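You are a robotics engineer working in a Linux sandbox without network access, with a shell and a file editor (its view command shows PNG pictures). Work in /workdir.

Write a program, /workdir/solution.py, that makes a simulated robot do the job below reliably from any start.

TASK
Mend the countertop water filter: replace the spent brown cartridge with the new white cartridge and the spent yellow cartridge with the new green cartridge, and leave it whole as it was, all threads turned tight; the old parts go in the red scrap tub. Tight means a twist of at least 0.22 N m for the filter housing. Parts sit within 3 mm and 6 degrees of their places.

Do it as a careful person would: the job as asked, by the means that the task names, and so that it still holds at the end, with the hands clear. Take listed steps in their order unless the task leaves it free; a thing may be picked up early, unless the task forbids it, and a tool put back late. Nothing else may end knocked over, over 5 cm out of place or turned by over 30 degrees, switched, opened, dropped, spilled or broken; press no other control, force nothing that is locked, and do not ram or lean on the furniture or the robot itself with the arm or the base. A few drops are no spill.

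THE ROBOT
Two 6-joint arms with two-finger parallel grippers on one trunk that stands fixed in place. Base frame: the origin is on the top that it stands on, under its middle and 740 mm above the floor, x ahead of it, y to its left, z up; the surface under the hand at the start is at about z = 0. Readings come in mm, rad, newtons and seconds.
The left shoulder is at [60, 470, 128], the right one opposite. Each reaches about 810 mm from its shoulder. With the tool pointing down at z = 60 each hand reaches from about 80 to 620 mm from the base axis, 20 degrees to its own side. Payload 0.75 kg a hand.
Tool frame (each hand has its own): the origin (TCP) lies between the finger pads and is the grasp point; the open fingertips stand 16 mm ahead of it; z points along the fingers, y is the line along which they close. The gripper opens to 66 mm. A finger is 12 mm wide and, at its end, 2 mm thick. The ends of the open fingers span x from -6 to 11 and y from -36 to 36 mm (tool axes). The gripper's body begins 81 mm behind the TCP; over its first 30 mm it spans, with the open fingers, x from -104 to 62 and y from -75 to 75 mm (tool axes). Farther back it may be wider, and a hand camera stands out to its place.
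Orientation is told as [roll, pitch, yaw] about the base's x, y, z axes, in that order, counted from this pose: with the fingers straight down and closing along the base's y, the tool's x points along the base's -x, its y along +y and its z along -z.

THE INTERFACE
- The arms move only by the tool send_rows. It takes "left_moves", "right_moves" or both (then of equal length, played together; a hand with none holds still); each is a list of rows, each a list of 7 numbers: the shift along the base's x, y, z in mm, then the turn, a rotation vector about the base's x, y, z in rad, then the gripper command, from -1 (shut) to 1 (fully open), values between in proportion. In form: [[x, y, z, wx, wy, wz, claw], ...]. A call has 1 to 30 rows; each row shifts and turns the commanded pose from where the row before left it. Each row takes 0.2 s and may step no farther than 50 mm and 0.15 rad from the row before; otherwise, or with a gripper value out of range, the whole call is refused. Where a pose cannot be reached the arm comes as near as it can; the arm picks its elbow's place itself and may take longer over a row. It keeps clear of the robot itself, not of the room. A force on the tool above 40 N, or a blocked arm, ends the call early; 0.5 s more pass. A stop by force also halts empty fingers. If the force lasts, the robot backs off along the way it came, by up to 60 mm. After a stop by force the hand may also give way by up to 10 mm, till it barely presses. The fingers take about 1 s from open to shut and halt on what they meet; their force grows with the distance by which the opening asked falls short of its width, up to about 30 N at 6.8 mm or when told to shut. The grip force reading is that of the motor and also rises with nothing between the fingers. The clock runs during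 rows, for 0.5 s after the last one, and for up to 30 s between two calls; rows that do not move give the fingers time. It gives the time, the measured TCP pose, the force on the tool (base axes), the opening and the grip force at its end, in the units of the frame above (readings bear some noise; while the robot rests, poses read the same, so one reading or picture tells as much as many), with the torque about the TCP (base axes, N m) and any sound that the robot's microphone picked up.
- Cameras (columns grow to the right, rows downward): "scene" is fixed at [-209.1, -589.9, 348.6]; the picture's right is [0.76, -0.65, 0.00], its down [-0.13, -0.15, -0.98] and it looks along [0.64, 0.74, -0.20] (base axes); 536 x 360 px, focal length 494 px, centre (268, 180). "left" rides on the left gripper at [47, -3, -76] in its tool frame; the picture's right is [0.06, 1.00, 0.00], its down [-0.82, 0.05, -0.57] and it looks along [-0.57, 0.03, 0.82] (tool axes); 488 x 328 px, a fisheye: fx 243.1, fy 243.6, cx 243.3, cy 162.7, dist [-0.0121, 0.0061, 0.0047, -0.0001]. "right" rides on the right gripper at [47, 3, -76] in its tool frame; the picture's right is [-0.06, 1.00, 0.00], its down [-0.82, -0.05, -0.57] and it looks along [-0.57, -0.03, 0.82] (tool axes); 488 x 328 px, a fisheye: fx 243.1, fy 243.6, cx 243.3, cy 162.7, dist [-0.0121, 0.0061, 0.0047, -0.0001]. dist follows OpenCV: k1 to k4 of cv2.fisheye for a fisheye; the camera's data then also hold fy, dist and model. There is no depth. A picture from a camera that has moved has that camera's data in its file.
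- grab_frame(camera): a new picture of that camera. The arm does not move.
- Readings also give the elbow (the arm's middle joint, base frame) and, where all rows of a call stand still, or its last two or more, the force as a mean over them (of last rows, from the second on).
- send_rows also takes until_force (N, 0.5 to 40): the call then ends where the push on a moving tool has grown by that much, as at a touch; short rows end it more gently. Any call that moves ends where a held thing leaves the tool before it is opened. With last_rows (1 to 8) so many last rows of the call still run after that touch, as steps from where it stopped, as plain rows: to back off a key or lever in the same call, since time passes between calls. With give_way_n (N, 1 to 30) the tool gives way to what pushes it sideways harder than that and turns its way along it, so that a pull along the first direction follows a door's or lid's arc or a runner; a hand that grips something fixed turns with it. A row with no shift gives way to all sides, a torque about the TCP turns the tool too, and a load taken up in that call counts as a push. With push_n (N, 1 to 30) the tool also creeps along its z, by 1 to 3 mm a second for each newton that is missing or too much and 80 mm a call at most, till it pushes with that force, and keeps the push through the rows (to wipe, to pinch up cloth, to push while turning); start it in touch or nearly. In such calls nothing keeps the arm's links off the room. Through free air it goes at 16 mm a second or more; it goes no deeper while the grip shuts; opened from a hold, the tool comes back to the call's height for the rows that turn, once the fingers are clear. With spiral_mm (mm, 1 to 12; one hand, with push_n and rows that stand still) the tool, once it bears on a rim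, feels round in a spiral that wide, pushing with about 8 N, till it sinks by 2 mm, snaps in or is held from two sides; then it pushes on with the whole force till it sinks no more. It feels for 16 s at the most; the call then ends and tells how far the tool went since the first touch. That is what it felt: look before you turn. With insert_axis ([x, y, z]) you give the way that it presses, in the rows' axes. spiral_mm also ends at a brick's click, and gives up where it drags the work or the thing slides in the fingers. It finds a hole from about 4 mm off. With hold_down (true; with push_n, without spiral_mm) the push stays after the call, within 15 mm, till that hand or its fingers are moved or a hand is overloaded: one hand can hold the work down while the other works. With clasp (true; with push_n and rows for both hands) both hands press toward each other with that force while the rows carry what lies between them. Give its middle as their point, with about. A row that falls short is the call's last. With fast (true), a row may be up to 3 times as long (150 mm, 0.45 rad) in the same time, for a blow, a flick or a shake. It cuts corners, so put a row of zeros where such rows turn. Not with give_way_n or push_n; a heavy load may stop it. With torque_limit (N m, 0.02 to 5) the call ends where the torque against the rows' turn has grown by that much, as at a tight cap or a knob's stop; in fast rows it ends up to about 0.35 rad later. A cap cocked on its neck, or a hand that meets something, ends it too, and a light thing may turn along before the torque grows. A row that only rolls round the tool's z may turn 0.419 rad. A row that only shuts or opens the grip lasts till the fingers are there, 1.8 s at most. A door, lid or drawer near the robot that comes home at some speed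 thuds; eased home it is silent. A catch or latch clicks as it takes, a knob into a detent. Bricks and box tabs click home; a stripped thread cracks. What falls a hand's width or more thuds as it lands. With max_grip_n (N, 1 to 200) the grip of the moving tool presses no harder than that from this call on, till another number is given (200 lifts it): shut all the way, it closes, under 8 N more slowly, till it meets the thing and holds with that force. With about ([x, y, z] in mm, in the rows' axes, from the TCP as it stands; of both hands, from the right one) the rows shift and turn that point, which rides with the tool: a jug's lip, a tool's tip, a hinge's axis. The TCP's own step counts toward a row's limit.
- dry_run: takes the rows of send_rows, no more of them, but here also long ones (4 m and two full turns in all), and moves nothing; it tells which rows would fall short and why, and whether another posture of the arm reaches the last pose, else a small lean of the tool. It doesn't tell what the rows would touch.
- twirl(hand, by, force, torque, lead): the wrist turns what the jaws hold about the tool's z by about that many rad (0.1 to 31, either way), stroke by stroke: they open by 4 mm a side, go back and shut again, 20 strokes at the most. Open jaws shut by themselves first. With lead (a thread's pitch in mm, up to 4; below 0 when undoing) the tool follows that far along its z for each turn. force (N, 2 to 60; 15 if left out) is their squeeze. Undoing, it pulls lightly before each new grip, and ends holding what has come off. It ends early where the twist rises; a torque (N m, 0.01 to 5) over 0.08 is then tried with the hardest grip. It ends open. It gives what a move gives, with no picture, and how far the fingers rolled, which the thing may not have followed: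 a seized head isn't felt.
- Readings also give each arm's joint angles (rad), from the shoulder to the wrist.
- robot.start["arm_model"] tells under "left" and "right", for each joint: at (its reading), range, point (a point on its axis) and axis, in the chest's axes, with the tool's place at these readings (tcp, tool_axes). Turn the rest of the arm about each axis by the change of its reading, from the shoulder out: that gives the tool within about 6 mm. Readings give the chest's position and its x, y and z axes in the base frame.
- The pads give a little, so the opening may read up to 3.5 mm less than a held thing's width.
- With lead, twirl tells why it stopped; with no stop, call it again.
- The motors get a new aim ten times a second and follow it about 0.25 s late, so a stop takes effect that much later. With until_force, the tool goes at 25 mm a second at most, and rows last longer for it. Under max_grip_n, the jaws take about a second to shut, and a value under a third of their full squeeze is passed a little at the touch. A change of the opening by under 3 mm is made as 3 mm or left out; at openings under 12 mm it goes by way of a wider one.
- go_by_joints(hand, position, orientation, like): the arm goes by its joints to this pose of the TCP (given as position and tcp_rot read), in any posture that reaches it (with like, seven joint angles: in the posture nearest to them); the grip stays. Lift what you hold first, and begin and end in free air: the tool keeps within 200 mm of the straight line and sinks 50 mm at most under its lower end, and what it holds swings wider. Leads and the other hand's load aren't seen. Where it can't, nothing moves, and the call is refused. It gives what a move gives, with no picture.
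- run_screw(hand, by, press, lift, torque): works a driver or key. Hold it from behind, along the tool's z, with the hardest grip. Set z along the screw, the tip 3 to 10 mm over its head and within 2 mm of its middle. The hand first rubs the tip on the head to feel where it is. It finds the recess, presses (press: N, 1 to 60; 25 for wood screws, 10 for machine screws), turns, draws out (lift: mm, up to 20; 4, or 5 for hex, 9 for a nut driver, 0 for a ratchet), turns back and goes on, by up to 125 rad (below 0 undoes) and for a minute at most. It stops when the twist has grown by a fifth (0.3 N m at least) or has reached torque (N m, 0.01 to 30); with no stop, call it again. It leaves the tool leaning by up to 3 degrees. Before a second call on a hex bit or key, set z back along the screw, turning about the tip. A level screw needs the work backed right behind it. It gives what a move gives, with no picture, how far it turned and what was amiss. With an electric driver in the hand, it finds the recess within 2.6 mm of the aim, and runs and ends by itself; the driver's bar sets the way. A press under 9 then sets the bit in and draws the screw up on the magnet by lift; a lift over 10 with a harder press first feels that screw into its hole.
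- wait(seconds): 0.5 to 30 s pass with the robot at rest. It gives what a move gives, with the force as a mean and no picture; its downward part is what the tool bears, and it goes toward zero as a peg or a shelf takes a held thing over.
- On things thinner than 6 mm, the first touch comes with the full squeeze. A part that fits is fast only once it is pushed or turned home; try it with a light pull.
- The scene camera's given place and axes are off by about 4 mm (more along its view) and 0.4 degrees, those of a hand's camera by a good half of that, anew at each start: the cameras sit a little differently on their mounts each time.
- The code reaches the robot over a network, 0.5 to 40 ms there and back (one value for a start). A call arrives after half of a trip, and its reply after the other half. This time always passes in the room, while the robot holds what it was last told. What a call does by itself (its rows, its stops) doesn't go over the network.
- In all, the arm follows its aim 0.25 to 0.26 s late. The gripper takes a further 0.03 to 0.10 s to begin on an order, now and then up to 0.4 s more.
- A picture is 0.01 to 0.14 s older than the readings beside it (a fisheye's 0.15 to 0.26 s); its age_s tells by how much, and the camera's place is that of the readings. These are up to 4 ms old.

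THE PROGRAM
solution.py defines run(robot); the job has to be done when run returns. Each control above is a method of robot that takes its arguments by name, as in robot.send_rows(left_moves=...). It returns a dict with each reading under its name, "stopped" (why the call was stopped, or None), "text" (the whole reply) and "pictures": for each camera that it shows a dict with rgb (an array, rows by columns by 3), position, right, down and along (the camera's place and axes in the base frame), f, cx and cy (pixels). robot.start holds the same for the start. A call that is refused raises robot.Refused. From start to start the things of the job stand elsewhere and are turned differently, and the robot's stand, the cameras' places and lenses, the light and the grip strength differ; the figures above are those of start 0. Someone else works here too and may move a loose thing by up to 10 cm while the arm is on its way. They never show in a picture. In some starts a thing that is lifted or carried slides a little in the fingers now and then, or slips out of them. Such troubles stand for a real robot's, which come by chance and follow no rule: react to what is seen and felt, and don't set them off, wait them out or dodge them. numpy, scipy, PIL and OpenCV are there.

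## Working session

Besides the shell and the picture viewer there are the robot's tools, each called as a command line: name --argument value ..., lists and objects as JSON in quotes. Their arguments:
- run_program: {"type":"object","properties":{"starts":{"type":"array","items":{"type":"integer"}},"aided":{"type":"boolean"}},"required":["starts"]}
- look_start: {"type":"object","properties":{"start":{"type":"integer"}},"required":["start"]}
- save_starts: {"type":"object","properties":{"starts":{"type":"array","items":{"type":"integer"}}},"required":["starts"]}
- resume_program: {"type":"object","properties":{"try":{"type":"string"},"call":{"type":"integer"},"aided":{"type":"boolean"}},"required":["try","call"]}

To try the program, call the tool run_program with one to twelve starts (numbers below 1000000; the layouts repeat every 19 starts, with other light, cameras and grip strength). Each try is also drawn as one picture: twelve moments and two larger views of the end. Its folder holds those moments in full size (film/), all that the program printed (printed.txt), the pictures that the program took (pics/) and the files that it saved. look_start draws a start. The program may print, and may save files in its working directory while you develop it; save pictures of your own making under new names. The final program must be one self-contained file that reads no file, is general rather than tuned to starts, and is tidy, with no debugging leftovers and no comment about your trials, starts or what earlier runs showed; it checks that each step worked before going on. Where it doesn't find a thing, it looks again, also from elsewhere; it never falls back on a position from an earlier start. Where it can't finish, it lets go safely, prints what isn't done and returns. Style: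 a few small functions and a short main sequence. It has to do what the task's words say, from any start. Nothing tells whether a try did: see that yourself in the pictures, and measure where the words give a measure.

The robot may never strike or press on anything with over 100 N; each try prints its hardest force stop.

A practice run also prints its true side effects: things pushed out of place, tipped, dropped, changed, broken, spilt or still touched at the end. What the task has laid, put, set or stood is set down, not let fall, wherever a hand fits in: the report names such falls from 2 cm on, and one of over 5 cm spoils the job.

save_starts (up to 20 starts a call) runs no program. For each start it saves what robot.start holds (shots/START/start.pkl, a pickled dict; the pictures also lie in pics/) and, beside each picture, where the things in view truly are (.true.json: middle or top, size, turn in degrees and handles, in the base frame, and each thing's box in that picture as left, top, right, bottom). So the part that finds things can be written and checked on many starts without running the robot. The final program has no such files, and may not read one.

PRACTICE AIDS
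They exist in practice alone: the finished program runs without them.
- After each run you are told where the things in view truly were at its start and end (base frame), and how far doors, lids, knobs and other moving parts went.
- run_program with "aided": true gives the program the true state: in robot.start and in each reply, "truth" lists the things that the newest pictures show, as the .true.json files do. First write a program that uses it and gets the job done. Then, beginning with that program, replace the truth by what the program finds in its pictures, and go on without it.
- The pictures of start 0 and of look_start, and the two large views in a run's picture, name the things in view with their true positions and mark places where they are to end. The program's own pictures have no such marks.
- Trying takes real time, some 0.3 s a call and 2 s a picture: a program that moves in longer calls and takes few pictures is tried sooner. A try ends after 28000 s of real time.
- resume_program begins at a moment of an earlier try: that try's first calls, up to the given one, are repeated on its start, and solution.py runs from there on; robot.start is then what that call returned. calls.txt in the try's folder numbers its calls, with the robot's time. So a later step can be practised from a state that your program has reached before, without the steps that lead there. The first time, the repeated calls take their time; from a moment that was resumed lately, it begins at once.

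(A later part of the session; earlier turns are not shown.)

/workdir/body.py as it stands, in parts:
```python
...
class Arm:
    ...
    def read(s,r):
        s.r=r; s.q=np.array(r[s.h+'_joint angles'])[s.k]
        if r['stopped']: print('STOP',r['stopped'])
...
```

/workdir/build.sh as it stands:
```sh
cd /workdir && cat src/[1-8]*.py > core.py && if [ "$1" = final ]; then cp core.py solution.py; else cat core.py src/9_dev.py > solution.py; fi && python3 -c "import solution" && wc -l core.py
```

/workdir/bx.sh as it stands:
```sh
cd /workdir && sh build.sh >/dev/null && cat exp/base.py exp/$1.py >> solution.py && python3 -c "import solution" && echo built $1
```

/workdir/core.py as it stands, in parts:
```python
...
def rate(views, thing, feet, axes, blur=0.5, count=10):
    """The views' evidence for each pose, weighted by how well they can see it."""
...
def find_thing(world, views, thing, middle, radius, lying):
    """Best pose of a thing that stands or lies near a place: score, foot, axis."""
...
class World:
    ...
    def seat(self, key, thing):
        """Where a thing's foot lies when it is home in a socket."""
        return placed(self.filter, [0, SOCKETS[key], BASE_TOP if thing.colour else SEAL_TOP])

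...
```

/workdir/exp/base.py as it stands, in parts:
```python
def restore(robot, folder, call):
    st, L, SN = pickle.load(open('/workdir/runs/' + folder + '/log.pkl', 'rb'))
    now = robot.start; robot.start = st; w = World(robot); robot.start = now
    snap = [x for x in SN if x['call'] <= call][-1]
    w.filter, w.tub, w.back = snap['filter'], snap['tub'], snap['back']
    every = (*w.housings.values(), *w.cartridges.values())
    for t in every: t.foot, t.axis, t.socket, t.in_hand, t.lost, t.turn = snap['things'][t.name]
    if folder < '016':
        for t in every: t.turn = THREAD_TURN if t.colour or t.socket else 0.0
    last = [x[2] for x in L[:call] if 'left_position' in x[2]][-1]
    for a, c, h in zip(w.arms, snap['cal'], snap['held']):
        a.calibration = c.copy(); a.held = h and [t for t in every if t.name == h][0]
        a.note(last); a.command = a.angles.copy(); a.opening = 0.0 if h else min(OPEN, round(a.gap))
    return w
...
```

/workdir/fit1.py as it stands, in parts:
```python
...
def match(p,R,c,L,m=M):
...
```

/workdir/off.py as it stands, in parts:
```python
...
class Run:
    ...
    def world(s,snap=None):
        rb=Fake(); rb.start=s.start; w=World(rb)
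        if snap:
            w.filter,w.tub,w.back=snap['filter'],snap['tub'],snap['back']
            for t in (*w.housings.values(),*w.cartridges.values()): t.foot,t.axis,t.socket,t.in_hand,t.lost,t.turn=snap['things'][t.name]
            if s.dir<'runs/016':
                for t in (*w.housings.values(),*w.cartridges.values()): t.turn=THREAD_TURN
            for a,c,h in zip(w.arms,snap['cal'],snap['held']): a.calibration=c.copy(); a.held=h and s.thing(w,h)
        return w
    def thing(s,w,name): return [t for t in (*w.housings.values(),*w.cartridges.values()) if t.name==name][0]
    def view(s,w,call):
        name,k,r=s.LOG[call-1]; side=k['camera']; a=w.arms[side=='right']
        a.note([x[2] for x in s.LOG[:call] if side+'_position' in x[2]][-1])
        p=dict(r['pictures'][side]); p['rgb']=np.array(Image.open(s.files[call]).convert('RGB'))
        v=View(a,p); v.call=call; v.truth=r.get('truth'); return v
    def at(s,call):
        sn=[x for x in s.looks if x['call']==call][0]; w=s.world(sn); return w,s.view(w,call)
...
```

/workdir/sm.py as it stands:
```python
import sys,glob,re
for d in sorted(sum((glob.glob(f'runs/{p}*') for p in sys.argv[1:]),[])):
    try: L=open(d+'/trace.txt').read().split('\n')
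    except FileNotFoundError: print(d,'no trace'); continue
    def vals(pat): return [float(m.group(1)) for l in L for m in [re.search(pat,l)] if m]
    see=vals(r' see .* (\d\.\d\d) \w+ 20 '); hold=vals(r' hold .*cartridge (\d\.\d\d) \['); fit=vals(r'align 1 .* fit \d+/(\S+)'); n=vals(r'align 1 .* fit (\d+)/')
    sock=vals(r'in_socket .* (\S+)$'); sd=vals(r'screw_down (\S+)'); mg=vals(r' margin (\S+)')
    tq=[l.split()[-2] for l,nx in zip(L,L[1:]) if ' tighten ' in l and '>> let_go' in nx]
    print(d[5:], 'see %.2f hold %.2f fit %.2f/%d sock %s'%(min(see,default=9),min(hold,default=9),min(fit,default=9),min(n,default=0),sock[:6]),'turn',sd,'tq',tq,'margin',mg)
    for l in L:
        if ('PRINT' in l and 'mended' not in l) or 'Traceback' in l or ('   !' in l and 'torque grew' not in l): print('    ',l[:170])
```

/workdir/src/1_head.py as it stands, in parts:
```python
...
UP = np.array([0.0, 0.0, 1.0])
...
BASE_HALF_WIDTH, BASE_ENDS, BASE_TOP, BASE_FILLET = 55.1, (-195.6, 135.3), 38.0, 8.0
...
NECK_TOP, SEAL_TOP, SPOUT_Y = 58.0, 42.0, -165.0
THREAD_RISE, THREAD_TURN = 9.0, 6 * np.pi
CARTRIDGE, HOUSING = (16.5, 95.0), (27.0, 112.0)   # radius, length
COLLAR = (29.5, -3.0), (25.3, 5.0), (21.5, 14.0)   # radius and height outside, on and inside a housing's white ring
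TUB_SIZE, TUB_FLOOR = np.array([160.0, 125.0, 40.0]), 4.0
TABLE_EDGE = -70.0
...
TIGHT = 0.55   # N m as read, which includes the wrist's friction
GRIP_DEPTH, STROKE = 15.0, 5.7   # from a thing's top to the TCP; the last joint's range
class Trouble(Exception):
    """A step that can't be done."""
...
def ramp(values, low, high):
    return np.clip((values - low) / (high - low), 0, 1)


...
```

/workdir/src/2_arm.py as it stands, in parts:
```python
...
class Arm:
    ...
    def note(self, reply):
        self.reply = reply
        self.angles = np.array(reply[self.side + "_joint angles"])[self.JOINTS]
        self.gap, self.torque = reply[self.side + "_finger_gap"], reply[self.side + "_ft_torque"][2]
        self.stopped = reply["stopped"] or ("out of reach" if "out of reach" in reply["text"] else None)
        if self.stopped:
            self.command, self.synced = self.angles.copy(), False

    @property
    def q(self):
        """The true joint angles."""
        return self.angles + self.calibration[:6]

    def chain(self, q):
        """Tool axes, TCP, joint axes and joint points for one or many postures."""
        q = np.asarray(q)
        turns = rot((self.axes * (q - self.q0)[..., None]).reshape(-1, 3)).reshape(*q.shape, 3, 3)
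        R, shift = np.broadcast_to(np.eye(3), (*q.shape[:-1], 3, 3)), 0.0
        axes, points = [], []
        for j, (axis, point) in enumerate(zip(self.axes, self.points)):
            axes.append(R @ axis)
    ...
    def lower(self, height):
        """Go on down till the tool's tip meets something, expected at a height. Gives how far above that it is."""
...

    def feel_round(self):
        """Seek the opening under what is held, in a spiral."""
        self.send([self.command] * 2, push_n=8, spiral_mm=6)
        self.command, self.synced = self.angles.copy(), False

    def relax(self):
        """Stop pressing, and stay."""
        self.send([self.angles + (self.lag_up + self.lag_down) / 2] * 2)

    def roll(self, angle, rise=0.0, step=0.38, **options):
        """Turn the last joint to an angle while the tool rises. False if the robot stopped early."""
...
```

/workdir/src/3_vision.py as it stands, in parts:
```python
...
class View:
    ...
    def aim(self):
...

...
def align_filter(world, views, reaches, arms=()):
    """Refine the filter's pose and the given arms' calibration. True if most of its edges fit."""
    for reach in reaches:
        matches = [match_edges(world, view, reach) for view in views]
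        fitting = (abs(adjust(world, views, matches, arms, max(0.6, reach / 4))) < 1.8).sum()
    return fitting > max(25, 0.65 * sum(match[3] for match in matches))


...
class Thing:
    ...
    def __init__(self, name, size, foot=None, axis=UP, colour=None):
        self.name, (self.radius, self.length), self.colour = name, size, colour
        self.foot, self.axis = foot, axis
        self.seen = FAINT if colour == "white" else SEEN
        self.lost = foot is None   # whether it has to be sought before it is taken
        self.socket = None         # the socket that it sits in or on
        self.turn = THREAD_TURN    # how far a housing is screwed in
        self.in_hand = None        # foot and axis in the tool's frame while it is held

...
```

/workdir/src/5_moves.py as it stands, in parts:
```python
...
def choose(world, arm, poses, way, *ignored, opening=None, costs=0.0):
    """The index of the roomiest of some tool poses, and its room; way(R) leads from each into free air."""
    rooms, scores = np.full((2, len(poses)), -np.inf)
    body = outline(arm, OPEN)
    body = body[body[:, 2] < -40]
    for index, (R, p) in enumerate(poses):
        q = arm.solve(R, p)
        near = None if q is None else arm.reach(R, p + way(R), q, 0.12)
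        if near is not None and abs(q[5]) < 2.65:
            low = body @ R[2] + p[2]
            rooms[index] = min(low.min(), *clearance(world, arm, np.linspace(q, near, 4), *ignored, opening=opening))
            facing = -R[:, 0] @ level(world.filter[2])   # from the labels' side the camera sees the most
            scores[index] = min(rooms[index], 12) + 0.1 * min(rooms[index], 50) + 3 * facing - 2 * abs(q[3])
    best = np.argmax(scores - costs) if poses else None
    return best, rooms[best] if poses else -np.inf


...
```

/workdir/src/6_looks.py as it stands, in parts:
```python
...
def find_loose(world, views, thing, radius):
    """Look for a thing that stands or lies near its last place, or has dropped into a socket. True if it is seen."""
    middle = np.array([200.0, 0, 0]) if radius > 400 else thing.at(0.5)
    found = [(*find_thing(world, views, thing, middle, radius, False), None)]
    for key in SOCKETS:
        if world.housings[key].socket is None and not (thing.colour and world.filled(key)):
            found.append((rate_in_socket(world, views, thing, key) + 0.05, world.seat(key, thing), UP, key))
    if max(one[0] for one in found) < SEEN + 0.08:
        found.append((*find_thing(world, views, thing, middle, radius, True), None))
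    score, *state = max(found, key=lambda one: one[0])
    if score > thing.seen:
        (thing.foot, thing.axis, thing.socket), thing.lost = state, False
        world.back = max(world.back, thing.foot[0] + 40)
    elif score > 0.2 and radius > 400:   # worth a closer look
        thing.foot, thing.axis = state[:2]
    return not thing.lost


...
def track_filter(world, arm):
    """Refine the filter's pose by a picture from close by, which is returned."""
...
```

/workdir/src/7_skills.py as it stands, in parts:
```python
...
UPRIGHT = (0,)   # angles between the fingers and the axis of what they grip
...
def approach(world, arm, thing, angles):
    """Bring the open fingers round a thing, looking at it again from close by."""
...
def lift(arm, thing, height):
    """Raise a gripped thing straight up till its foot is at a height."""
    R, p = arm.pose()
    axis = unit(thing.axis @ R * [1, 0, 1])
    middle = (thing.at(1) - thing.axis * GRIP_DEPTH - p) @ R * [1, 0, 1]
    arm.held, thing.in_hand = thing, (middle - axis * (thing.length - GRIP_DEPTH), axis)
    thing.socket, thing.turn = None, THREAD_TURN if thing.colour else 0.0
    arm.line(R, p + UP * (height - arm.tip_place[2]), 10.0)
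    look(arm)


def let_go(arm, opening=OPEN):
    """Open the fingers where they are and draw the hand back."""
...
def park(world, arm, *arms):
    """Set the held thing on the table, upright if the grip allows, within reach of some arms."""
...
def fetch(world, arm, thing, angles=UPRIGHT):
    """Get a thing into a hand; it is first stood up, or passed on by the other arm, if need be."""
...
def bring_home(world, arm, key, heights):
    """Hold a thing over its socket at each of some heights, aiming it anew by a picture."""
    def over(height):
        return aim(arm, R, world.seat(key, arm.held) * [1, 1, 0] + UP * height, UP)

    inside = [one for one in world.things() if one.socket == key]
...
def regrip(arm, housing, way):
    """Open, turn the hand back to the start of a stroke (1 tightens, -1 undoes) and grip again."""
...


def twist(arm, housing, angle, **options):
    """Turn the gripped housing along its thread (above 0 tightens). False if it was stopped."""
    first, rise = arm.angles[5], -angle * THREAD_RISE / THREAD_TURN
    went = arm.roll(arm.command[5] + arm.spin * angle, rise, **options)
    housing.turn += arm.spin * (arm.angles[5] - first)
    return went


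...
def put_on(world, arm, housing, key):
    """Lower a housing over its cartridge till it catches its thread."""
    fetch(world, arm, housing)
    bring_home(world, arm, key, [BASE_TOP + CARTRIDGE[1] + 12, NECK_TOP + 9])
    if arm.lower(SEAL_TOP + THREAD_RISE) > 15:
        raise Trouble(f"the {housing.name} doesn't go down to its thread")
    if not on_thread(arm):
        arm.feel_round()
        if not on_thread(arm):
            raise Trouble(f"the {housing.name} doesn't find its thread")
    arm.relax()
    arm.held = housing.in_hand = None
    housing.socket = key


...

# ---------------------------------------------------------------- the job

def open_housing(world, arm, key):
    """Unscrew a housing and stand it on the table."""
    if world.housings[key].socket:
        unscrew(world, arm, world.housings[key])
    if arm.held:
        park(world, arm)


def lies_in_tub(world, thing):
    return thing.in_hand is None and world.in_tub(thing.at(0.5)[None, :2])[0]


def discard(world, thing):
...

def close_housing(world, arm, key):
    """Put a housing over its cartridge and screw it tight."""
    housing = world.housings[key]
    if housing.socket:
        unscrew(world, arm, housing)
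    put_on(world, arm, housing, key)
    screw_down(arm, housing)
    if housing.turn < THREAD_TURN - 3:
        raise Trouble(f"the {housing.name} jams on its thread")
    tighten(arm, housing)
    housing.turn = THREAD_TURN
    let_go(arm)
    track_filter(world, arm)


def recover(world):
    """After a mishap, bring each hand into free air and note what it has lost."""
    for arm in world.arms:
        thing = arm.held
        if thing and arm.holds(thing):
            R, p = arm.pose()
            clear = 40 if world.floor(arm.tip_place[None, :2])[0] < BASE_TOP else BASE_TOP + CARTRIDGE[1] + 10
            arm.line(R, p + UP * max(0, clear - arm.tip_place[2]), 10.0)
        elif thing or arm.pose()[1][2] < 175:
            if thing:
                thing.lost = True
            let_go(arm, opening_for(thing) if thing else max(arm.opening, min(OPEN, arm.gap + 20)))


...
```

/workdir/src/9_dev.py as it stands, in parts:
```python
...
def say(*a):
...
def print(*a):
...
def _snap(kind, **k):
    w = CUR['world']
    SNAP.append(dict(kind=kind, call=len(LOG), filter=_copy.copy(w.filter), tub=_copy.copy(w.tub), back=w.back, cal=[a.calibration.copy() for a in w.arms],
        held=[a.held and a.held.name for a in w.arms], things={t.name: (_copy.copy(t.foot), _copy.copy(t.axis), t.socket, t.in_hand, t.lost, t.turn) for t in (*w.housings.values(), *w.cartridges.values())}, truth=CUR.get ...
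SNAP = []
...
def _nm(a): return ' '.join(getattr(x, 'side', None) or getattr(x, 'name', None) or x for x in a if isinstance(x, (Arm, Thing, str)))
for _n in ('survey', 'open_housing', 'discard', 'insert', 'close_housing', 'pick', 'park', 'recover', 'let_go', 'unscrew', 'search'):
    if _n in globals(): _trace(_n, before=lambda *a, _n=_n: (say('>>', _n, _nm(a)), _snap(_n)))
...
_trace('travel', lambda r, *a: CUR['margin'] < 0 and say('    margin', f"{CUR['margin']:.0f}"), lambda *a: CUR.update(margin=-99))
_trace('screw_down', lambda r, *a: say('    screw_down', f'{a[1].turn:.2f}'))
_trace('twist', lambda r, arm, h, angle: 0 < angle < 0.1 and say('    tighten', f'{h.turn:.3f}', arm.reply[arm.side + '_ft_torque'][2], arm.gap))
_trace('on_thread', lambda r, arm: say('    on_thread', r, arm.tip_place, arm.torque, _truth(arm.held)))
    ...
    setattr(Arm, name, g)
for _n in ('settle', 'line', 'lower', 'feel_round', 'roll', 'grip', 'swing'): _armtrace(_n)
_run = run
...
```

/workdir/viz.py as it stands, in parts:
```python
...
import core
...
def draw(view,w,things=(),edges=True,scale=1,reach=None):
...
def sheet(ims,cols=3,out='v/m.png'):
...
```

```bash
cd /workdir && cat > sub.py <<'E'
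def sub(p, *pairs):
    s=open(p).read()
    for a,b in pairs:
        assert s.count(a)==1, (p,a[:60],s.count(a))
        s=s.replace(a,b)
    open(p,'w').write(s)
def between(p, a, b, new):
    s=open(p).read(); i=s.index(a); j=s.index(b,i); open(p,'w').write(s[:i]+new+s[j:])
E
python3 - <<'E'
from sub import *
between('src/2_arm.py','    def feel_round','    def relax','')
sub('src/3_vision.py',
("""        self.turn = THREAD_TURN    # how far a housing is screwed in
""","""        self.rise = 0.0            # about how far a housing is up its thread
"""),
("""    @property
    def rise(self):
        return THREAD_RISE * ramp(self.turn, THREAD_TURN, 0)

""",""))
sub('src/6_looks.py',("""        world.back = max(world.back, thing.foot[0] + 40)
    elif""","""        thing.rise = THREAD_RISE / 2 if thing.socket and not thing.colour else 0.0
        world.back = max(world.back, thing.foot[0] + 40)
    elif"""))
sub('src/1_head.py',("TUB_SIZE, TUB_FLOOR =","GLASS_SHIFT = 1.9   # a held housing looks that much nearer to the camera than it is\nTUB_SIZE, TUB_FLOOR ="))
between('src/7_skills.py','def twist(','# ---------------------------------------------------------------- the job','''def twist(arm, angle, **options):
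    """Turn the gripped housing along its thread (above 0 tightens). Gives the angle turned."""
    first = arm.angles[5]
    arm.roll(arm.command[5] + arm.spin * angle, -angle * THREAD_RISE / THREAD_TURN, **options)
    return arm.spin * (arm.angles[5] - first)


def on_thread(arm):
    """Whether the held housing has caught its thread: then it resists being turned back."""
    arm.relax()
    arm.roll(arm.command[5] - arm.spin * 0.25, step=0.05, torque_limit=0.15)
    return "torque" in (arm.stopped or "")


def screw_down(arm, housing, free=0.0):
    """Turn a housing in, briskly as far as it is known to be free. Gives the angle till a stop, None without one."""
    turned = 0.0
    while turned < THREAD_TURN + 2:
        regrip(arm, housing, 1)
        brisk = np.clip(free - turned, 0, STROKE)
        for angle, step in ((brisk, 0.38), (STROKE - brisk, 0.08)):
            turned += twist(arm, angle, step=step, torque_limit=0.25) if angle else 0
            if arm.stopped:
                return turned
    return None


def take_off(arm, housing, depth):
    """Undo a housing that is screwed in by an angle, and lift it off its cartridge."""
    housing.rise = THREAD_RISE / 2
    while depth is not None and depth > 0:
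        regrip(arm, housing, -1)
        stroke = STROKE if abs(depth - STROKE) > 1 else STROKE / 2   # don't let go at the thread's end
        twist(arm, -stroke, **({} if depth >= THREAD_TURN else {"torque_limit": 0.4}))
        if arm.stopped or abs(arm.torque) > 0.3:
            raise Trouble(f"the {housing.name} doesn't turn freely")
        depth -= stroke
    lift(arm, housing, BASE_TOP + CARTRIDGE[1] + 10)


def put_on(world, arm, housing, key):
    """Lower a housing over its cartridge till it catches its thread."""
    fetch(world, arm, housing)
    bring_home(world, arm, key, [BASE_TOP + CARTRIDGE[1] + 12, NECK_TOP + 9])
    if not any(arm.lower(SEAL_TOP + THREAD_RISE) < 10 and on_thread(arm) for _ in range(2)):
        raise Trouble(f"the {housing.name} doesn't find its thread")
    arm.relax()
    arm.held = housing.in_hand = None
    housing.socket, housing.rise = key, THREAD_RISE / 2


def tighten(arm, housing):
    """Turn a housing against its seal in small steps, with a new grip if the fingers slip."""
    for _ in range(3):
        for _ in range(10):
            twist(arm, 0.04)
            if arm.torque > TIGHT:
                return
        regrip(arm, housing, 1)
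    raise Trouble(f"the {housing.name} doesn't get tight")


''')
between('src/7_skills.py','def open_housing','def lies_in_tub','''def open_housing(world, arm, key):
    """Unscrew a housing and stand it on the table."""
    housing = world.housings[key]
    if housing.socket:
        approach(world, arm, housing, UPRIGHT)
        seated = not housing.rise or screw_down(arm, housing) is not None
        take_off(arm, housing, THREAD_TURN if seated else None)
    if arm.held:
        park(world, arm)


''')
between('src/7_skills.py','def close_housing','def recover','''def close_housing(world, arm, key):
    """Put a housing over its cartridge and screw it tight."""
    housing = world.housings[key]
    if housing.socket:
        approach(world, arm, housing, UPRIGHT)
        free = 0.0
    else:
        put_on(world, arm, housing, key)
        free = THREAD_TURN - 1
    turned = screw_down(arm, housing, free)
    if turned is None or turned < free - 2:
        take_off(arm, housing, turned)
        raise Trouble(f"the {housing.name} doesn't run on its thread")
    tighten(arm, housing)
    housing.rise = 0.0
    let_go(arm)
    track_filter(world, arm)


''')
sub('src/7_skills.py',
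("    thing.socket, thing.turn = None, THREAD_TURN if thing.colour else 0.0\n","    thing.socket, thing.rise = None, 0.0\n"),
("""        arm.feel_round()
        if arm.lower(BASE_TOP) > 6:
            raise""","""        raise"""),
("""        return aim(arm, R, world.seat(key, arm.held) * [1, 1, 0] + UP * height, UP)
""","""        place = world.seat(key, arm.held) + R[:, 0] * (0 if arm.held.colour else GLASS_SHIFT)
        return aim(arm, R, place * [1, 1, 0] + UP * height, UP)
"""))
sub('src/5_moves.py',("abs(q[5]) < 2.65","abs(q[5]) < 2.7"))
sub('src/9_dev.py',
("t.lost, t.turn) for","t.lost, t.rise) for"),
("f'{a[1].turn:.2f}'))","r and f'{r:.2f}'))"),
("lambda r, arm, h, angle: 0 < angle < 0.1 and say('    tighten', f'{h.turn:.3f}', ","lambda r, arm, angle: 0 < angle < 0.1 and say('    tighten', f'{r:.3f}', "),
("'lower', 'feel_round',","'lower',"),("'unscrew', 'search'","'take_off', 'put_on', 'search'"))
sub('exp/base.py',("t.lost, t.turn = snap['things'][t.name]\n    if folder < '016':\n        for t in every: t.turn = THREAD_TURN if t.colour or t.socket else 0.0","t.lost, t.rise = snap['things'][t.name]"))
sub('off.py',("t.lost,t.turn=snap['things'][t.name]\n            if s.dir<'runs/016':\n                for t in (*w.housings.values(),*w.cartridges.values()): t.turn=THREAD_TURN","t.lost,t.rise=snap['things'][t.name]"))
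E
sed -i 's/screw_down (\\S+)/screw_down ([\\d.]+)/' sm.py; sh build.sh; grep -n "def track_filter" -A10 src/6_looks.py; grep -n "align 1" runs/014_start2/trace.txt | tail -3 | cut -c1-140
```

```text
1392 core.py
121:def track_filter(world, arm):
122-    """Refine the filter's pose by a picture from close by, which is returned."""
123-    was, view = world.filter, look(arm)
124-    if not align_filter(world, [view], (8, 5, 3)):
125-        world.set_filter(was)
126-        search(world, placed(was, [0, 0, 0]), "filter", lambda views, _: find_filter(world, views))
127-        raise Trouble("the filter isn't where it was")
128-    return view
129-
130-
131-def check_tub(world, arm):
301:[289 t=466]     align 1 False filter [202.6 -65.2] 0.9 fit 15/0.88 err [2.6 4.8]
313:[293 t=469]     align 1 False filter [203.  -65.8] 0.9 fit 15/0.88 err [3.  4.2]
325:[297 t=472]     align 1 True filter [204.1 -70.7] 0.9 fit 33/0.94 err [ 4.1 -0.7]
```

```bash
cd /workdir && python3 - <<'E'
from sub import *
sub('src/3_vision.py',("    return fitting > max(25, 0.65 * sum(match[3] for match in matches))","    return fitting >= max(25 if len(views) > 1 else 0, 0.65 * sum(match[3] for match in matches))"))
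E
sh build.sh
```

```text
1392 core.py
```

run_program --starts '[1,2,6,7,8,9]' --aided true

```text
start 1: the program ran to its end; ended at 751 s after 456 calls; force stops 0; side effects: none; picture: runs/018_start1/film.png
truly, at the start (base frame, mm): red seal middle [250.0, 65.0, 40.0], turned -90.0 degrees; white cartridge middle [41.0, 129.0, 48.0], turned 160.0 degrees; red seal middle [250.0, -20.0, 40.0], turned -90.0 degrees; black cartridge middle [250.0, -20.0, 86.0], turned -90.0 degrees; red seal middle [250.0, -105.0, 40.0], turned -90.0 degrees; green cartridge middle [142.0, 89.0, 48.0], turned -110.0 degrees; filter housing middle [250.0, 65.0, 98.0], turned -90.0 degrees; filter housing middle [250.0, -20.0, 98.0], turned -90.0 degrees; filter housing middle [250.0, -105.0, 98.0], turned -90.0 degrees; filter spout middle [250.0, -215.0, 125.0], turned -90.0 degrees; spent brown cartridge middle [250.0, 65.0, 86.0], turned -90.0 degrees; spent yellow cartridge middle [250.0, -105.0, 86.0], turned -90.0 degrees; red scrap tub top [258.0, 300.0, 4.0], turned 49.0 degrees; leaflet middle [484.0, 185.0, 133.0], turned -88.0 degrees; filter base middle [250.0, -41.0, 30.0], turned -90.0 degrees; seal board middle [390.0, -190.0, 13.0], turned -90.0 degrees
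truly, at the end (base frame, mm): red seal middle [250.0, 65.0, 40.0], turned -90.0 degrees; white cartridge middle [249.0, 65.0, 86.0], turned 160.0 degrees; red seal middle [250.0, -20.0, 40.0], turned -90.0 degrees; black cartridge middle [250.0, -20.0, 86.0], turned -90.0 degrees; red seal middle [250.0, -105.0, 40.0], turned -90.0 degrees; green cartridge middle [250.0, -105.0, 86.0], turned -171.0 degrees; filter housing middle [250.0, 65.0, 98.0], turned 7.0 degrees; filter housing middle [250.0, -20.0, 98.0], turned -90.0 degrees; filter housing middle [250.0, -105.0, 98.0], turned -103.0 degrees; filter spout middle [250.0, -215.0, 125.0], turned -90.0 degrees; spent brown cartridge middle [233.0, 321.0, 21.0], turned -40.0 degrees; spent yellow cartridge middle [287.0, 277.0, 21.0], turned 139.0 degrees; red scrap tub top [258.0, 301.0, 4.0], turned 53.0 degrees; red scrap tub middle [258.0, 301.0, 20.0], turned 53.0 degrees; leaflet middle [484.0, 185.0, 133.0], turned -88.0 degrees; seal board middle [390.0, -190.0, 13.0], turned -90.0 degrees
Mishap: the right fingers don't get round the green cartridge
Mishap: the housing of the yellow cartridge doesn't find its thread
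The filter is mended.
calls 456 time 751.5 cpu 41

start 2: the program ran to its end; ended at 1441 s after 1146 calls; force stops 0; side effects: none; picture: runs/018_start2/film.png
truly, at the start (base frame, mm): red seal middle [200.0, 15.0, 40.0], turned -90.0 degrees; white cartridge middle [126.0, 221.0, 48.0], turned -26.0 degrees; red seal middle [200.0, -70.0, 40.0], turned -90.0 degrees; black cartridge middle [200.0, -70.0, 86.0], turned -90.0 degrees; red seal middle [200.0, -155.0, 40.0], turned -90.0 degrees; green cartridge middle [53.0, 140.0, 48.0], turned 65.0 degrees; filter housing middle [200.0, 15.0, 98.0], turned -90.0 degrees; filter housing middle [200.0, -70.0, 98.0], turned -90.0 degrees; filter housing middle [200.0, -155.0, 98.0], turned -90.0 degrees; filter spout middle [200.0, -265.0, 125.0], turned -90.0 degrees; spent brown cartridge middle [200.0, 15.0, 86.0], turned -90.0 degrees; spent yellow cartridge middle [200.0, -155.0, 86.0], turned -90.0 degrees; red scrap tub top [267.0, 238.0, 4.0], turned -96.0 degrees; leaflet middle [510.0, 76.0, 133.0], turned -88.0 degrees; seal board middle [340.0, -240.0, 13.0], turned -90.0 degrees; red scrap tub middle [267.0, 238.0, 20.0], turned -96.0 degrees
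truly, at the end (base frame, mm): red seal middle [200.0, 15.0, 40.0], turned -90.0 degrees; white cartridge middle [201.0, 15.0, 86.0], turned 19.0 degrees; red seal middle [200.0, -70.0, 40.0], turned -90.0 degrees; black cartridge middle [200.0, -70.0, 86.0], turned -90.0 degrees; red seal middle [200.0, -155.0, 40.0], turned -90.0 degrees; green cartridge middle [76.0, 109.0, 48.0], turned 136.0 degrees; filter housing middle [200.0, 15.0, 98.0], turned 17.0 degrees; filter housing middle [200.0, -70.0, 98.0], turned -90.0 degrees; filter housing middle [46.0, -153.0, 56.0], turned -72.0 degrees; filter spout middle [200.0, -265.0, 125.0], turned -90.0 degrees; spent brown cartridge middle [305.0, 240.0, 21.0], turned 174.0 degrees; spent yellow cartridge middle [243.0, 246.0, 20.0], turned 172.0 degrees; red scrap tub top [266.0, 238.0, 4.0], turned -97.0 degrees; red scrap tub middle [266.0, 238.0, 20.0], turned -97.0 degrees; seal board middle [340.0, -240.0, 13.0], turned -90.0 degrees; filter base middle [200.0, -91.0, 30.0], turned -90.0 degrees
Mishap: the right hand can't get at the green cartridge
Mishap: the right hand can't get at the green cartridge
Mishap: the right hand can't get at the green cartridge
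Mishap: the right hand can't get at the green cartridge
Mishap: the right hand can't get at the green cartridge
Mishap: the right hand can't get at the green cartridge
Mishap: the right hand can't get at the green cartridge
Mishap: the right hand can't get at the green cartridge
Not done: seat the green cartridge; screw the housing tight over the green cartridge
calls 1146 time 1441.2 cpu 84

start 6: the program ran to its end; ended at 775 s after 498 calls; force stops 0; side effects: none; picture: runs/018_start6/film.png
truly, at the start (base frame, mm): red seal middle [250.0, 115.0, 40.0], turned -90.0 degrees; white cartridge middle [32.0, 309.0, 48.0], turned 117.0 degrees; red seal middle [250.0, 30.0, 40.0], turned -90.0 degrees; black cartridge middle [250.0, 30.0, 86.0], turned -90.0 degrees; red seal middle [250.0, -55.0, 40.0], turned -90.0 degrees; green cartridge middle [122.0, 221.0, 48.0], turned 103.0 degrees; filter housing middle [250.0, 115.0, 98.0], turned -90.0 degrees; filter housing middle [250.0, 30.0, 98.0], turned -90.0 degrees; filter housing middle [250.0, -55.0, 98.0], turned -90.0 degrees; filter spout middle [250.0, -165.0, 125.0], turned -90.0 degrees; spent brown cartridge middle [250.0, 115.0, 86.0], turned -90.0 degrees; spent yellow cartridge middle [250.0, -55.0, 86.0], turned -90.0 degrees; red scrap tub top [318.0, 311.0, 4.0], turned -72.0 degrees; seal board middle [390.0, -140.0, 13.0], turned -90.0 degrees; red scrap tub middle [318.0, 311.0, 20.0], turned -72.0 degrees; filter base middle [250.0, 9.0, 30.0], turned -90.0 degrees
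truly, at the end (base frame, mm): red seal middle [250.0, 115.0, 40.0], turned -90.0 degrees; white cartridge middle [250.0, 116.0, 86.0], turned -168.0 degrees; red seal middle [250.0, 30.0, 40.0], turned -90.0 degrees; black cartridge middle [250.0, 30.0, 86.0], turned -90.0 degrees; red seal middle [250.0, -55.0, 40.0], turned -90.0 degrees; green cartridge middle [251.0, -54.0, 86.0], turned 75.0 degrees; filter housing middle [250.0, 115.0, 98.0], turned 19.0 degrees; filter housing middle [250.0, 30.0, 98.0], turned -90.0 degrees; filter housing middle [250.0, -55.0, 98.0], turned -119.0 degrees; filter spout middle [251.0, -164.0, 125.0], turned -90.0 degrees; spent brown cartridge middle [295.0, 302.0, 21.0], turned -163.0 degrees; spent yellow cartridge middle [333.0, 313.0, 20.0], turned 20.0 degrees; red scrap tub top [316.0, 309.0, 4.0], turned -74.0 degrees; red scrap tub middle [316.0, 309.0, 20.0], turned -74.0 degrees; seal board middle [390.0, -140.0, 13.0], turned -90.0 degrees
Mishap: the green cartridge doesn't go into its socket
Mishap: the green cartridge doesn't go into its socket
The filter is mended.
calls 498 time 774.8 cpu 31

start 7: the program ran to its end; ended at 452 s after 324 calls; force stops 0; side effects: none; picture: runs/018_start7/film.png
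truly, at the start (base frame, mm): red seal middle [200.0, 15.0, 40.0], turned -90.0 degrees; white cartridge middle [189.0, 258.0, 48.0], turned 174.0 degrees; red seal middle [200.0, -70.0, 40.0], turned -90.0 degrees; black cartridge middle [200.0, -70.0, 86.0], turned -90.0 degrees; red seal middle [200.0, -155.0, 40.0], turned -90.0 degrees; green cartridge middle [94.0, 132.0, 48.0], turned 170.0 degrees; filter housing middle [200.0, 15.0, 98.0], turned -90.0 degrees; filter housing middle [200.0, -70.0, 98.0], turned -90.0 degrees; filter housing middle [200.0, -155.0, 98.0], turned -90.0 degrees; filter spout middle [200.0, -265.0, 125.0], turned -90.0 degrees; spent brown cartridge middle [200.0, 15.0, 86.0], turned -90.0 degrees; spent yellow cartridge middle [200.0, -155.0, 86.0], turned -90.0 degrees; red scrap tub top [303.0, 225.0, 4.0], turned -89.0 degrees; seal board middle [340.0, -240.0, 13.0], turned -90.0 degrees; filter base middle [200.0, -91.0, 30.0], turned -90.0 degrees; leaflet middle [504.0, 39.0, 133.0], turned -90.0 degrees
truly, at the end (base frame, mm): red seal middle [200.0, 15.0, 40.0], turned -90.0 degrees; white cartridge middle [191.0, 263.0, 48.0], turned 173.0 degrees; red seal middle [200.0, -70.0, 40.0], turned -90.0 degrees; black cartridge middle [200.0, -70.0, 86.0], turned -90.0 degrees; red seal middle [200.0, -155.0, 40.0], turned -90.0 degrees; green cartridge middle [94.0, 132.0, 48.0], turned 170.0 degrees; filter housing middle [117.0, -4.0, 27.0], turned 1.0 degrees; filter housing middle [200.0, -70.0, 98.0], turned -90.0 degrees; filter housing middle [200.0, -155.0, 98.0], turned -90.0 degrees; filter spout middle [200.0, -265.0, 125.0], turned -90.0 degrees; spent brown cartridge middle [126.0, 271.0, 17.0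], turned 97.0 degrees; spent yellow cartridge middle [200.0, -155.0, 86.0], turned -90.0 degrees; red scrap tub top [303.0, 225.0, 4.0], turned -89.0 degrees; red scrap tub middle [303.0, 225.0, 20.0], turned -89.0 degrees; seal board middle [340.0, -240.0, 13.0], turned -90.0 degrees; filter base middle [200.0, -91.0, 30.0], turned -90.0 degrees
Mishap: the left arm was stopped: stopped in row 14 (left hand): the held thing left the tool; the commanded pose is now the measured one
Mishap: the left hand has missed the housing of the brown cartridge
Mishap: the left hand has missed the housing of the brown cartridge
Mishap: the left hand has missed the housing of the brown cartridge
Mishap: the left hand has missed the housing of the brown cartridge
Mishap: the left hand has missed the housing of the brown cartridge
Mishap: the left hand has missed the housing of the brown cartridge
Mishap: the left hand has missed the housing of the brown cartridge
Mishap: the left arm was stopped: stopped in row 6 (left hand): the held thing left the tool; the commanded pose is now the measured one
Not done: take the housing off the brown cartridge; lay the brown cartridge in the tub; seat the white cartridge; screw the housing tight over the white cartridge; take the housing off the yellow cartridge; lay the yellow cartridge in the tub; seat the green cartridge; screw the housing tight over the green cartridge
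calls 324 time 452.4 cpu 24

start 8: the program ran to its end; ended at 728 s after 431 calls; force stops 0; side effects: none; picture: runs/018_start8/film.png
truly, at the start (base frame, mm): red seal middle [250.0, 115.0, 40.0], turned -90.0 degrees; white cartridge middle [56.0, 112.0, 48.0], turned -65.0 degrees; red seal middle [250.0, 30.0, 40.0], turned -90.0 degrees; black cartridge middle [250.0, 30.0, 86.0], turned -90.0 degrees; red seal middle [250.0, -55.0, 40.0], turned -90.0 degrees; green cartridge middle [130.0, 305.0, 48.0], turned -124.0 degrees; filter housing middle [250.0, 115.0, 98.0], turned -90.0 degrees; filter housing middle [250.0, 30.0, 98.0], turned -90.0 degrees; filter housing middle [250.0, -55.0, 98.0], turned -90.0 degrees; filter spout middle [250.0, -165.0, 125.0], turned -90.0 degrees; spent brown cartridge middle [250.0, 115.0, 86.0], turned -90.0 degrees; spent yellow cartridge middle [250.0, -55.0, 86.0], turned -90.0 degrees; red scrap tub top [281.0, 319.0, 4.0], turned -75.0 degrees; leaflet middle [489.0, 240.0, 133.0], turned -90.0 degrees; filter base middle [250.0, 9.0, 30.0], turned -90.0 degrees; seal board middle [390.0, -140.0, 13.0], turned -90.0 degrees
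truly, at the end (base frame, mm): red seal middle [250.0, 115.0, 40.0], turned -90.0 degrees; white cartridge middle [250.0, 114.0, 86.0], turned -96.0 degrees; red seal middle [250.0, 30.0, 40.0], turned -90.0 degrees; black cartridge middle [250.0, 30.0, 86.0], turned -90.0 degrees; red seal middle [250.0, -55.0, 40.0], turned -90.0 degrees; green cartridge middle [250.0, -55.0, 86.0], turned -94.0 degrees; filter housing middle [250.0, 115.0, 98.0], turned -4.0 degrees; filter housing middle [250.0, 30.0, 98.0], turned -90.0 degrees; filter housing middle [250.0, -55.0, 98.0], turned -136.0 degrees; filter spout middle [250.0, -165.0, 125.0], turned -90.0 degrees; spent brown cartridge middle [245.0, 314.0, 21.0], turned 15.0 degrees; red scrap tub middle [282.0, 319.0, 20.0], turned -75.0 degrees; leaflet middle [489.0, 240.0, 133.0], turned -90.0 degrees; seal board middle [390.0, -140.0, 13.0], turned -90.0 degrees
Mishap: the housing of the yellow cartridge doesn't find its thread
The filter is mended.
calls 431 time 728.1 cpu 41

start 9: the program ran to its end; ended at 736 s after 465 calls; force stops 0; side effects: none; picture: runs/018_start9/film.png
truly, at the start (base frame, mm): red seal middle [300.0, 15.0, 40.0], turned -90.0 degrees; white cartridge middle [117.0, 273.0, 48.0], turned -3.0 degrees; red seal middle [300.0, -70.0, 40.0], turned -90.0 degrees; black cartridge middle [300.0, -70.0, 86.0], turned -90.0 degrees; red seal middle [300.0, -155.0, 40.0], turned -90.0 degrees; green cartridge middle [207.0, 203.0, 48.0], turned 79.0 degrees; filter housing middle [300.0, 15.0, 98.0], turned -90.0 degrees; filter housing middle [300.0, -70.0, 98.0], turned -90.0 degrees; filter housing middle [300.0, -155.0, 98.0], turned -90.0 degrees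; filter spout middle [300.0, -265.0, 125.0], turned -90.0 degrees; spent brown cartridge middle [300.0, 15.0, 86.0], turned -90.0 degrees; spent yellow cartridge middle [300.0, -155.0, 86.0], turned -90.0 degrees; red scrap tub top [343.0, 214.0, 4.0], turned -97.0 degrees; seal board middle [440.0, -240.0, 13.0], turned -90.0 degrees; red scrap tub middle [343.0, 214.0, 20.0], turned -97.0 degrees; leaflet middle [569.0, 149.0, 133.0], turned -101.0 degrees
truly, at the end (base frame, mm): red seal middle [301.0, 14.0, 40.0], turned -90.0 degrees; white cartridge middle [301.0, 14.0, 86.0], turned -18.0 degrees; red seal middle [301.0, -71.0, 40.0], turned -90.0 degrees; black cartridge middle [301.0, -71.0, 86.0], turned -90.0 degrees; red seal middle [300.0, -156.0, 40.0], turned -90.0 degrees; green cartridge middle [300.0, -156.0, 86.0], turned 94.0 degrees; filter housing middle [301.0, 14.0, 98.0], turned 26.0 degrees; filter housing middle [301.0, -71.0, 98.0], turned -90.0 degrees; filter housing middle [300.0, -156.0, 98.0], turned -96.0 degrees; filter spout middle [300.0, -265.0, 125.0], turned -90.0 degrees; spent brown cartridge middle [360.0, 209.0, 21.0], turned 169.0 degrees; spent yellow cartridge middle [323.0, 212.0, 20.0], turned -7.0 degrees; red scrap tub middle [343.0, 214.0, 20.0], turned -97.0 degrees; seal board middle [440.0, -240.0, 13.0], turned -90.0 degrees; filter base middle [301.0, -92.0, 30.0], turned -90.0 degrees
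The filter is mended.
calls 465 time 735.7 cpu 30
```

```bash
cd /workdir && python3 sm.py 018 | cut -c1-190 | grep -v "can't get at\|has missed"; grep -n "" runs/018_start7/trace.txt | sed -n '30,85p' | grep -v " roll \| grip " | cut -c1-165
```

```text
018_start1 see 0.62 hold 0.62 fit 0.86/37 sock [0.68, 0.04, 0.8] turn [19.38, 19.04] tq ['1.05', '1.06'] margin []
     [316 t=536] PRINT Mishap: the right fingers don't get round the green cartridge
     [413 t=674] PRINT Mishap: the housing of the yellow cartridge doesn't find its thread
018_start2 see 0.63 hold 0.66 fit 0.87/99 sock [0.73] turn [19.32] tq ['0.64'] margin []
     [1146 t=1441] PRINT Not done: seat the green cartridge; screw the housing tight over the green cartridge
018_start6 see 0.61 hold 0.57 fit 0.72/37 sock [0.74, 0.8] turn [19.22, 19.37] tq ['1.08', '1.08'] margin []
     [373 t=594] PRINT Mishap: the green cartridge doesn't go into its socket
     [388 t=611] PRINT Mishap: the green cartridge doesn't go into its socket
018_start7 see 9.00 hold 0.73 fit 0.85/172 sock [0.55, 0.43, 0.46, 0.43, 0.44, 0.45] turn [] tq [] margin []
     [99 t=165]    ! send_rows stopped in row 14 (left hand): the held thing left the tool; the commanded pose is now the measured one heard: thud | stopped in row 14 (left ha
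     [99 t=165] PRINT Mishap: the left arm was stopped: stopped in row 14 (left hand): the held thing left the tool; the commanded pose is now the measured one
     [321 t=446]    ! send_rows stopped in row 6 (left hand): the held thing left the tool; the commanded pose is now the measured one stopped in row 6 (left hand): the held t
     [321 t=446] PRINT Mishap: the left arm was stopped: stopped in row 6 (left hand): the held thing left the tool; the commanded pose is now the measured one
     [324 t=452] PRINT Not done: take the housing off the brown cartridge; lay the brown cartridge in the tub; seat the white cartridge; screw the housing tight over the white
018_start8 see 0.62 hold 0.61 fit 0.85/34 sock [0.74, 0.81] turn [19.46, 19.32] tq ['0.97', '1.16'] margin []
     [384 t=644] PRINT Mishap: the housing of the yellow cartridge doesn't find its thread
018_start9 see 0.63 hold 0.59 fit 0.80/111 sock [0.69, 0.81] turn [19.03, 19.66] tq ['1.17', '0.91'] margin []
33:[58 t=71]     align 16 True filter [205.3 -70.9] -0.4 fit 2206/0.95 err [ 5.3 -0.9]
34:[59 t=74]        line r 1 p [ 194.5 -156.7  241.4] tip z 241.4 miss [-0.2 -0.5  1.2] 0.1 F [-4.0, -7.6, -5.2] T [0.15, -0.02, -0.16] j6 -2.35 gap 66.0 
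35:[61 t=84]        swing r 2 p [ 258.4 -423.3  295.2] tip z 295.2  F [5.0, 2.1, 4.1] T [0.03, 0.11, 0.18] j6 0.19 gap 66.0 
36:[62 t=90]        swing l 1 p [194.6  12.3 234.3] tip z 234.3  F [-4.7, 13.3, -5.2] T [-0.06, -0.03, -0.15] j6 1.26 gap 66.0 
41:[74 t=100]     align 20 True filter [205.  -68.1] -0.3 fit 2766/0.95 err [5.  1.9]
42:[74 t=100]     slab red 0.67
43:[74 t=100]     tub 12 True [310.  226.   -1.6] [([303.0, 225.0, 20.0], -89.0)]
44:[74 t=100]     see white cartridge 0.65 standing 450 [195.3 260.3   0. ]
45:[74 t=100]     find_loose white cartridge 12 450 True None est [195.3 260.3  47.5] tilt 0.0 err [ 6.3  2.3 -0.5] truetilt 0
46:[74 t=100]     see green cartridge 0.86 standing 450 [ 99.6 134.4   0. ]
47:[74 t=100]     find_loose green cartridge 12 450 True None est [ 99.6 134.4  47.5] tilt 0.0 err [ 5.6  2.4 -0.5] truetilt 0
48:[74 t=100] >> open_housing left brown
49:[74 t=100]     choose left 24 19 room 44
50:[76 t=115]        swing l 2 p [204.7  15.9 191.1] tip z 191.1  F [1.9, -5.0, -0.7] T [-0.08, -0.02, -0.12] j6 -0.06 gap 66.0 
51:[78 t=116]     align 1 True filter [205.1 -68.6] -0.3 fit 180/0.89 err [5.1 1.4]
52:[79 t=117]        line l 1 p [205.   16.  174.4] tip z 174.4 miss [-0.6 -0.4 -2.6] 0.2 F [4.5, -14.6, 2.9] T [0.15, 0.02, 0.1] j6 -0.07 gap 66.0 
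53:[79 t=117]        settle l 0 p [205.   16.  174.4] tip z 174.4 miss [-0.6 -0.4 -2.6] 0.2 F [4.5, -14.6, 2.9] T [0.15, 0.02, 0.1] j6 -0.07 gap 66.0 
54:[80 t=118]        line l 1 p [205.5  16.4 141.2] tip z 141.2 miss [ 0.  -0.   2.2] 0.3 F [-1.0, -1.1, 4.8] T [0.17, -0.02, 0.03] j6 -0.07 gap 66.0 
55:[80 t=118]        settle l 0 p [205.5  16.4 141.2] tip z 141.2 miss [ 0.  -0.   2.2] 0.3 F [-1.0, -1.1, 4.8] T [0.17, -0.02, 0.03] j6 -0.07 gap 66.0 
56:[80 t=118] >> take_off left housing of the brown cartridge
72:[96 t=160]        line l 1 p [206.9  15.8 246.4] tip z 143.4 miss [-0.3 -0.9  0.4] 0.4 F [-5.5, 15.1, -7.9] T [-0.1, -0.09, 0.03] j6 2.85 gap 52.4 
73:[98 t=160]     hold housing of the brown cartridge 0.73 [ 1.3 -0.1 93.7] -1.7 gap 52.4 est [206.7  16.8 208.6] tilt 1.0 err [ 5.7  2.8 -1.4] truetilt 1
74:[98 t=160] >> park left
75:[98 t=160]     choose left 96 0 room 68
76:[99 t=165]    ! send_rows stopped in row 14 (left hand): the held thing left the tool; the commanded pose is now the measured one heard: thud | stopped in row 14 
77:[99 t=165] PRINT Mishap: the left arm was stopped: stopped in row 14 (left hand): the held thing left the tool; the commanded pose is now the measured one
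78:[99 t=165] >> recover 
79:[99 t=165] >> let_go left
81:[102 t=169]        line l 1 p [ 62.2 108.5 296.2] tip z 296.2 miss [0.1 2.9 6. ] 1.7 F [0.1, 8.3, -5.8] T [-0.11, -0.08, 0.02] j6 2.19 gap 66.0 
82:[102 t=169] >> search housing of the brown cartridge
83:[104 t=173]        swing l 1 p [ 64.8 146.6 251.3] tip z 251.3  F [-0.9, -8.5, 3.9] T [0.13, -0.03, 0.11] j6 1.54 gap 66.0 
```

View /workdir/runs/018_start7/film.png

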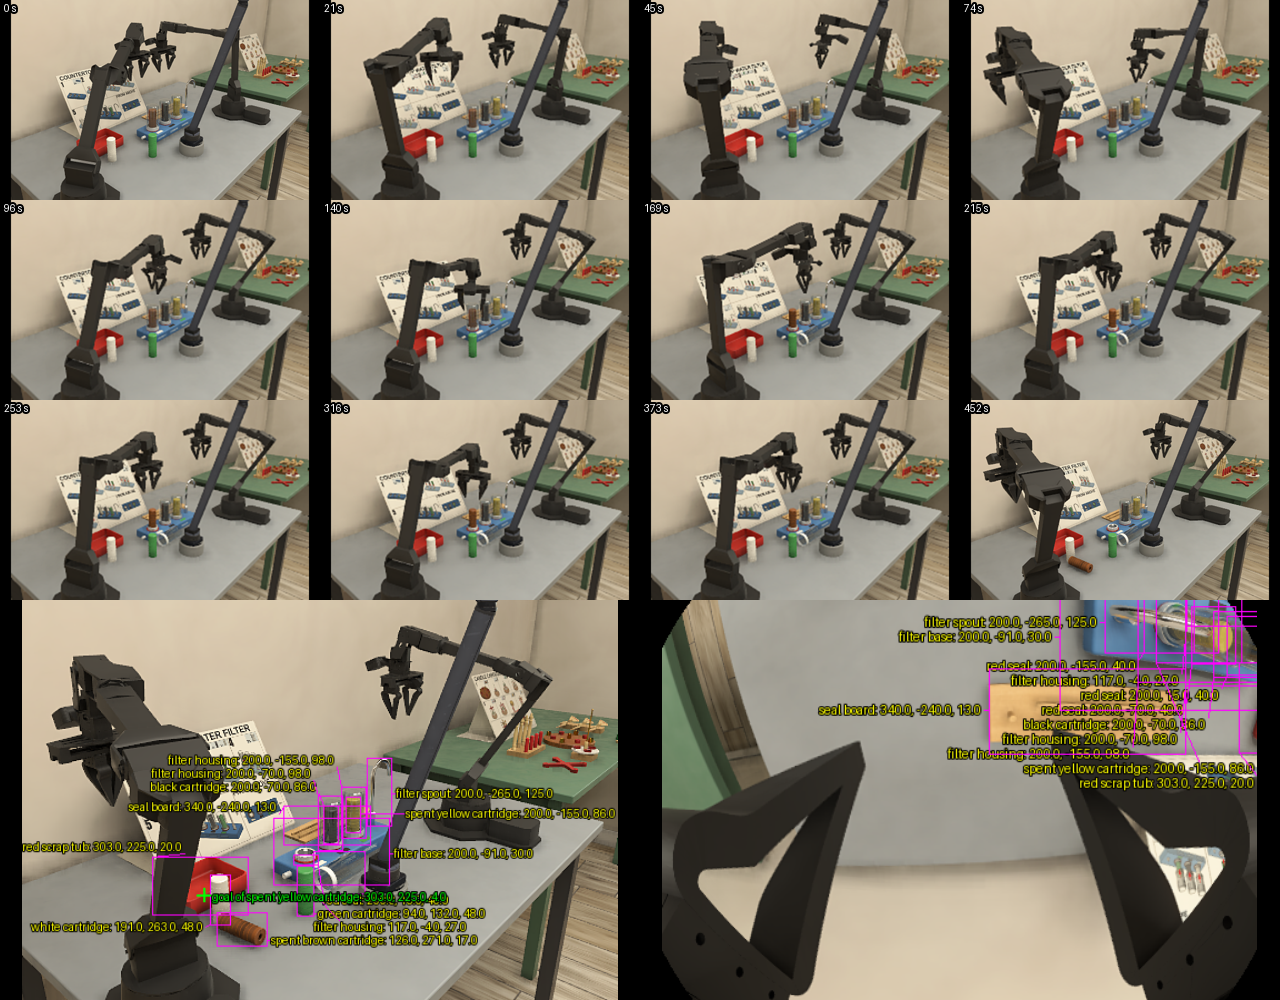

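```bash
cd /workdir && cat > t15.py <<'E'
from off import *
r=Run(sys.argv[1]); ims=[]
for sn in [x for x in r.SNAP if x['kind']=='relocate' and x['call']>80][:int(sys.argv[2])]:
    w=r.world(sn); views=[r.view(w,c) for c in sn['views']]; t=r.thing(w,sn['thing']); mid=np.array([200.,0,0]) if sn['radius']>400 else t.at(.5)
    T=[(x['centre'],x['tilt'],x['yaw']) for v in views for x in v.truth if 'centre' in x and (t.colour or 'housing') in x['name'] and (t.colour or x['centre'][2]!=98)][:1]
    a=find_thing(w,views,t,mid,sn['radius'],False); t0=time.time(); b=find_thing(w,views,t,mid,sn['radius'],True)
    print(sn['call'],t.name,mid,T,'stand %.2f'%a[0],a[1],'lie %.2f'%b[0],b[1]+b[2]*t.length/2,b[2],'flip %.2f'%rate(views,t,(b[1]+b[2]*t.length)[None],-b[2][None])[0],'%.1fs'%(time.time()-t0))
    if not ims:
        t.foot,t.axis=b[1:]; ims=[draw(v,w,[t],scale=1.0) for v in views]
sheet(ims[:6],3)
E
python3 t15.py 018_start7 3
```

```text
122 housing of the brown cartridge [ 64.5 104.9 190.5] [([117.0, -4.0, 27.0], 90, 1.0)] stand 0.38 [176.1 -14.3  38. ] lie 0.54 [123.7  -2.4  27. ] [ 0. -1.  0.] flip 0.36 3.4s
153 housing of the brown cartridge [205.2  16.9 102.5] [([117.0, -4.0, 27.0], 90, 1.0)] stand 0.34 [272.5 184.3   4. ] lie 0.56 [121.7  -1.8  27. ] [ 0. -1.  0.] flip 0.34 3.1s
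185 housing of the brown cartridge [205.8  16.7 102.5] [([117.0, -4.0, 27.0], 90, 1.0)] stand 0.33 [271.1 167.5   4. ] lie 0.54 [121.5  -2.1  27. ] [ 0. -1.  0.] flip 0.32 3.4s
```

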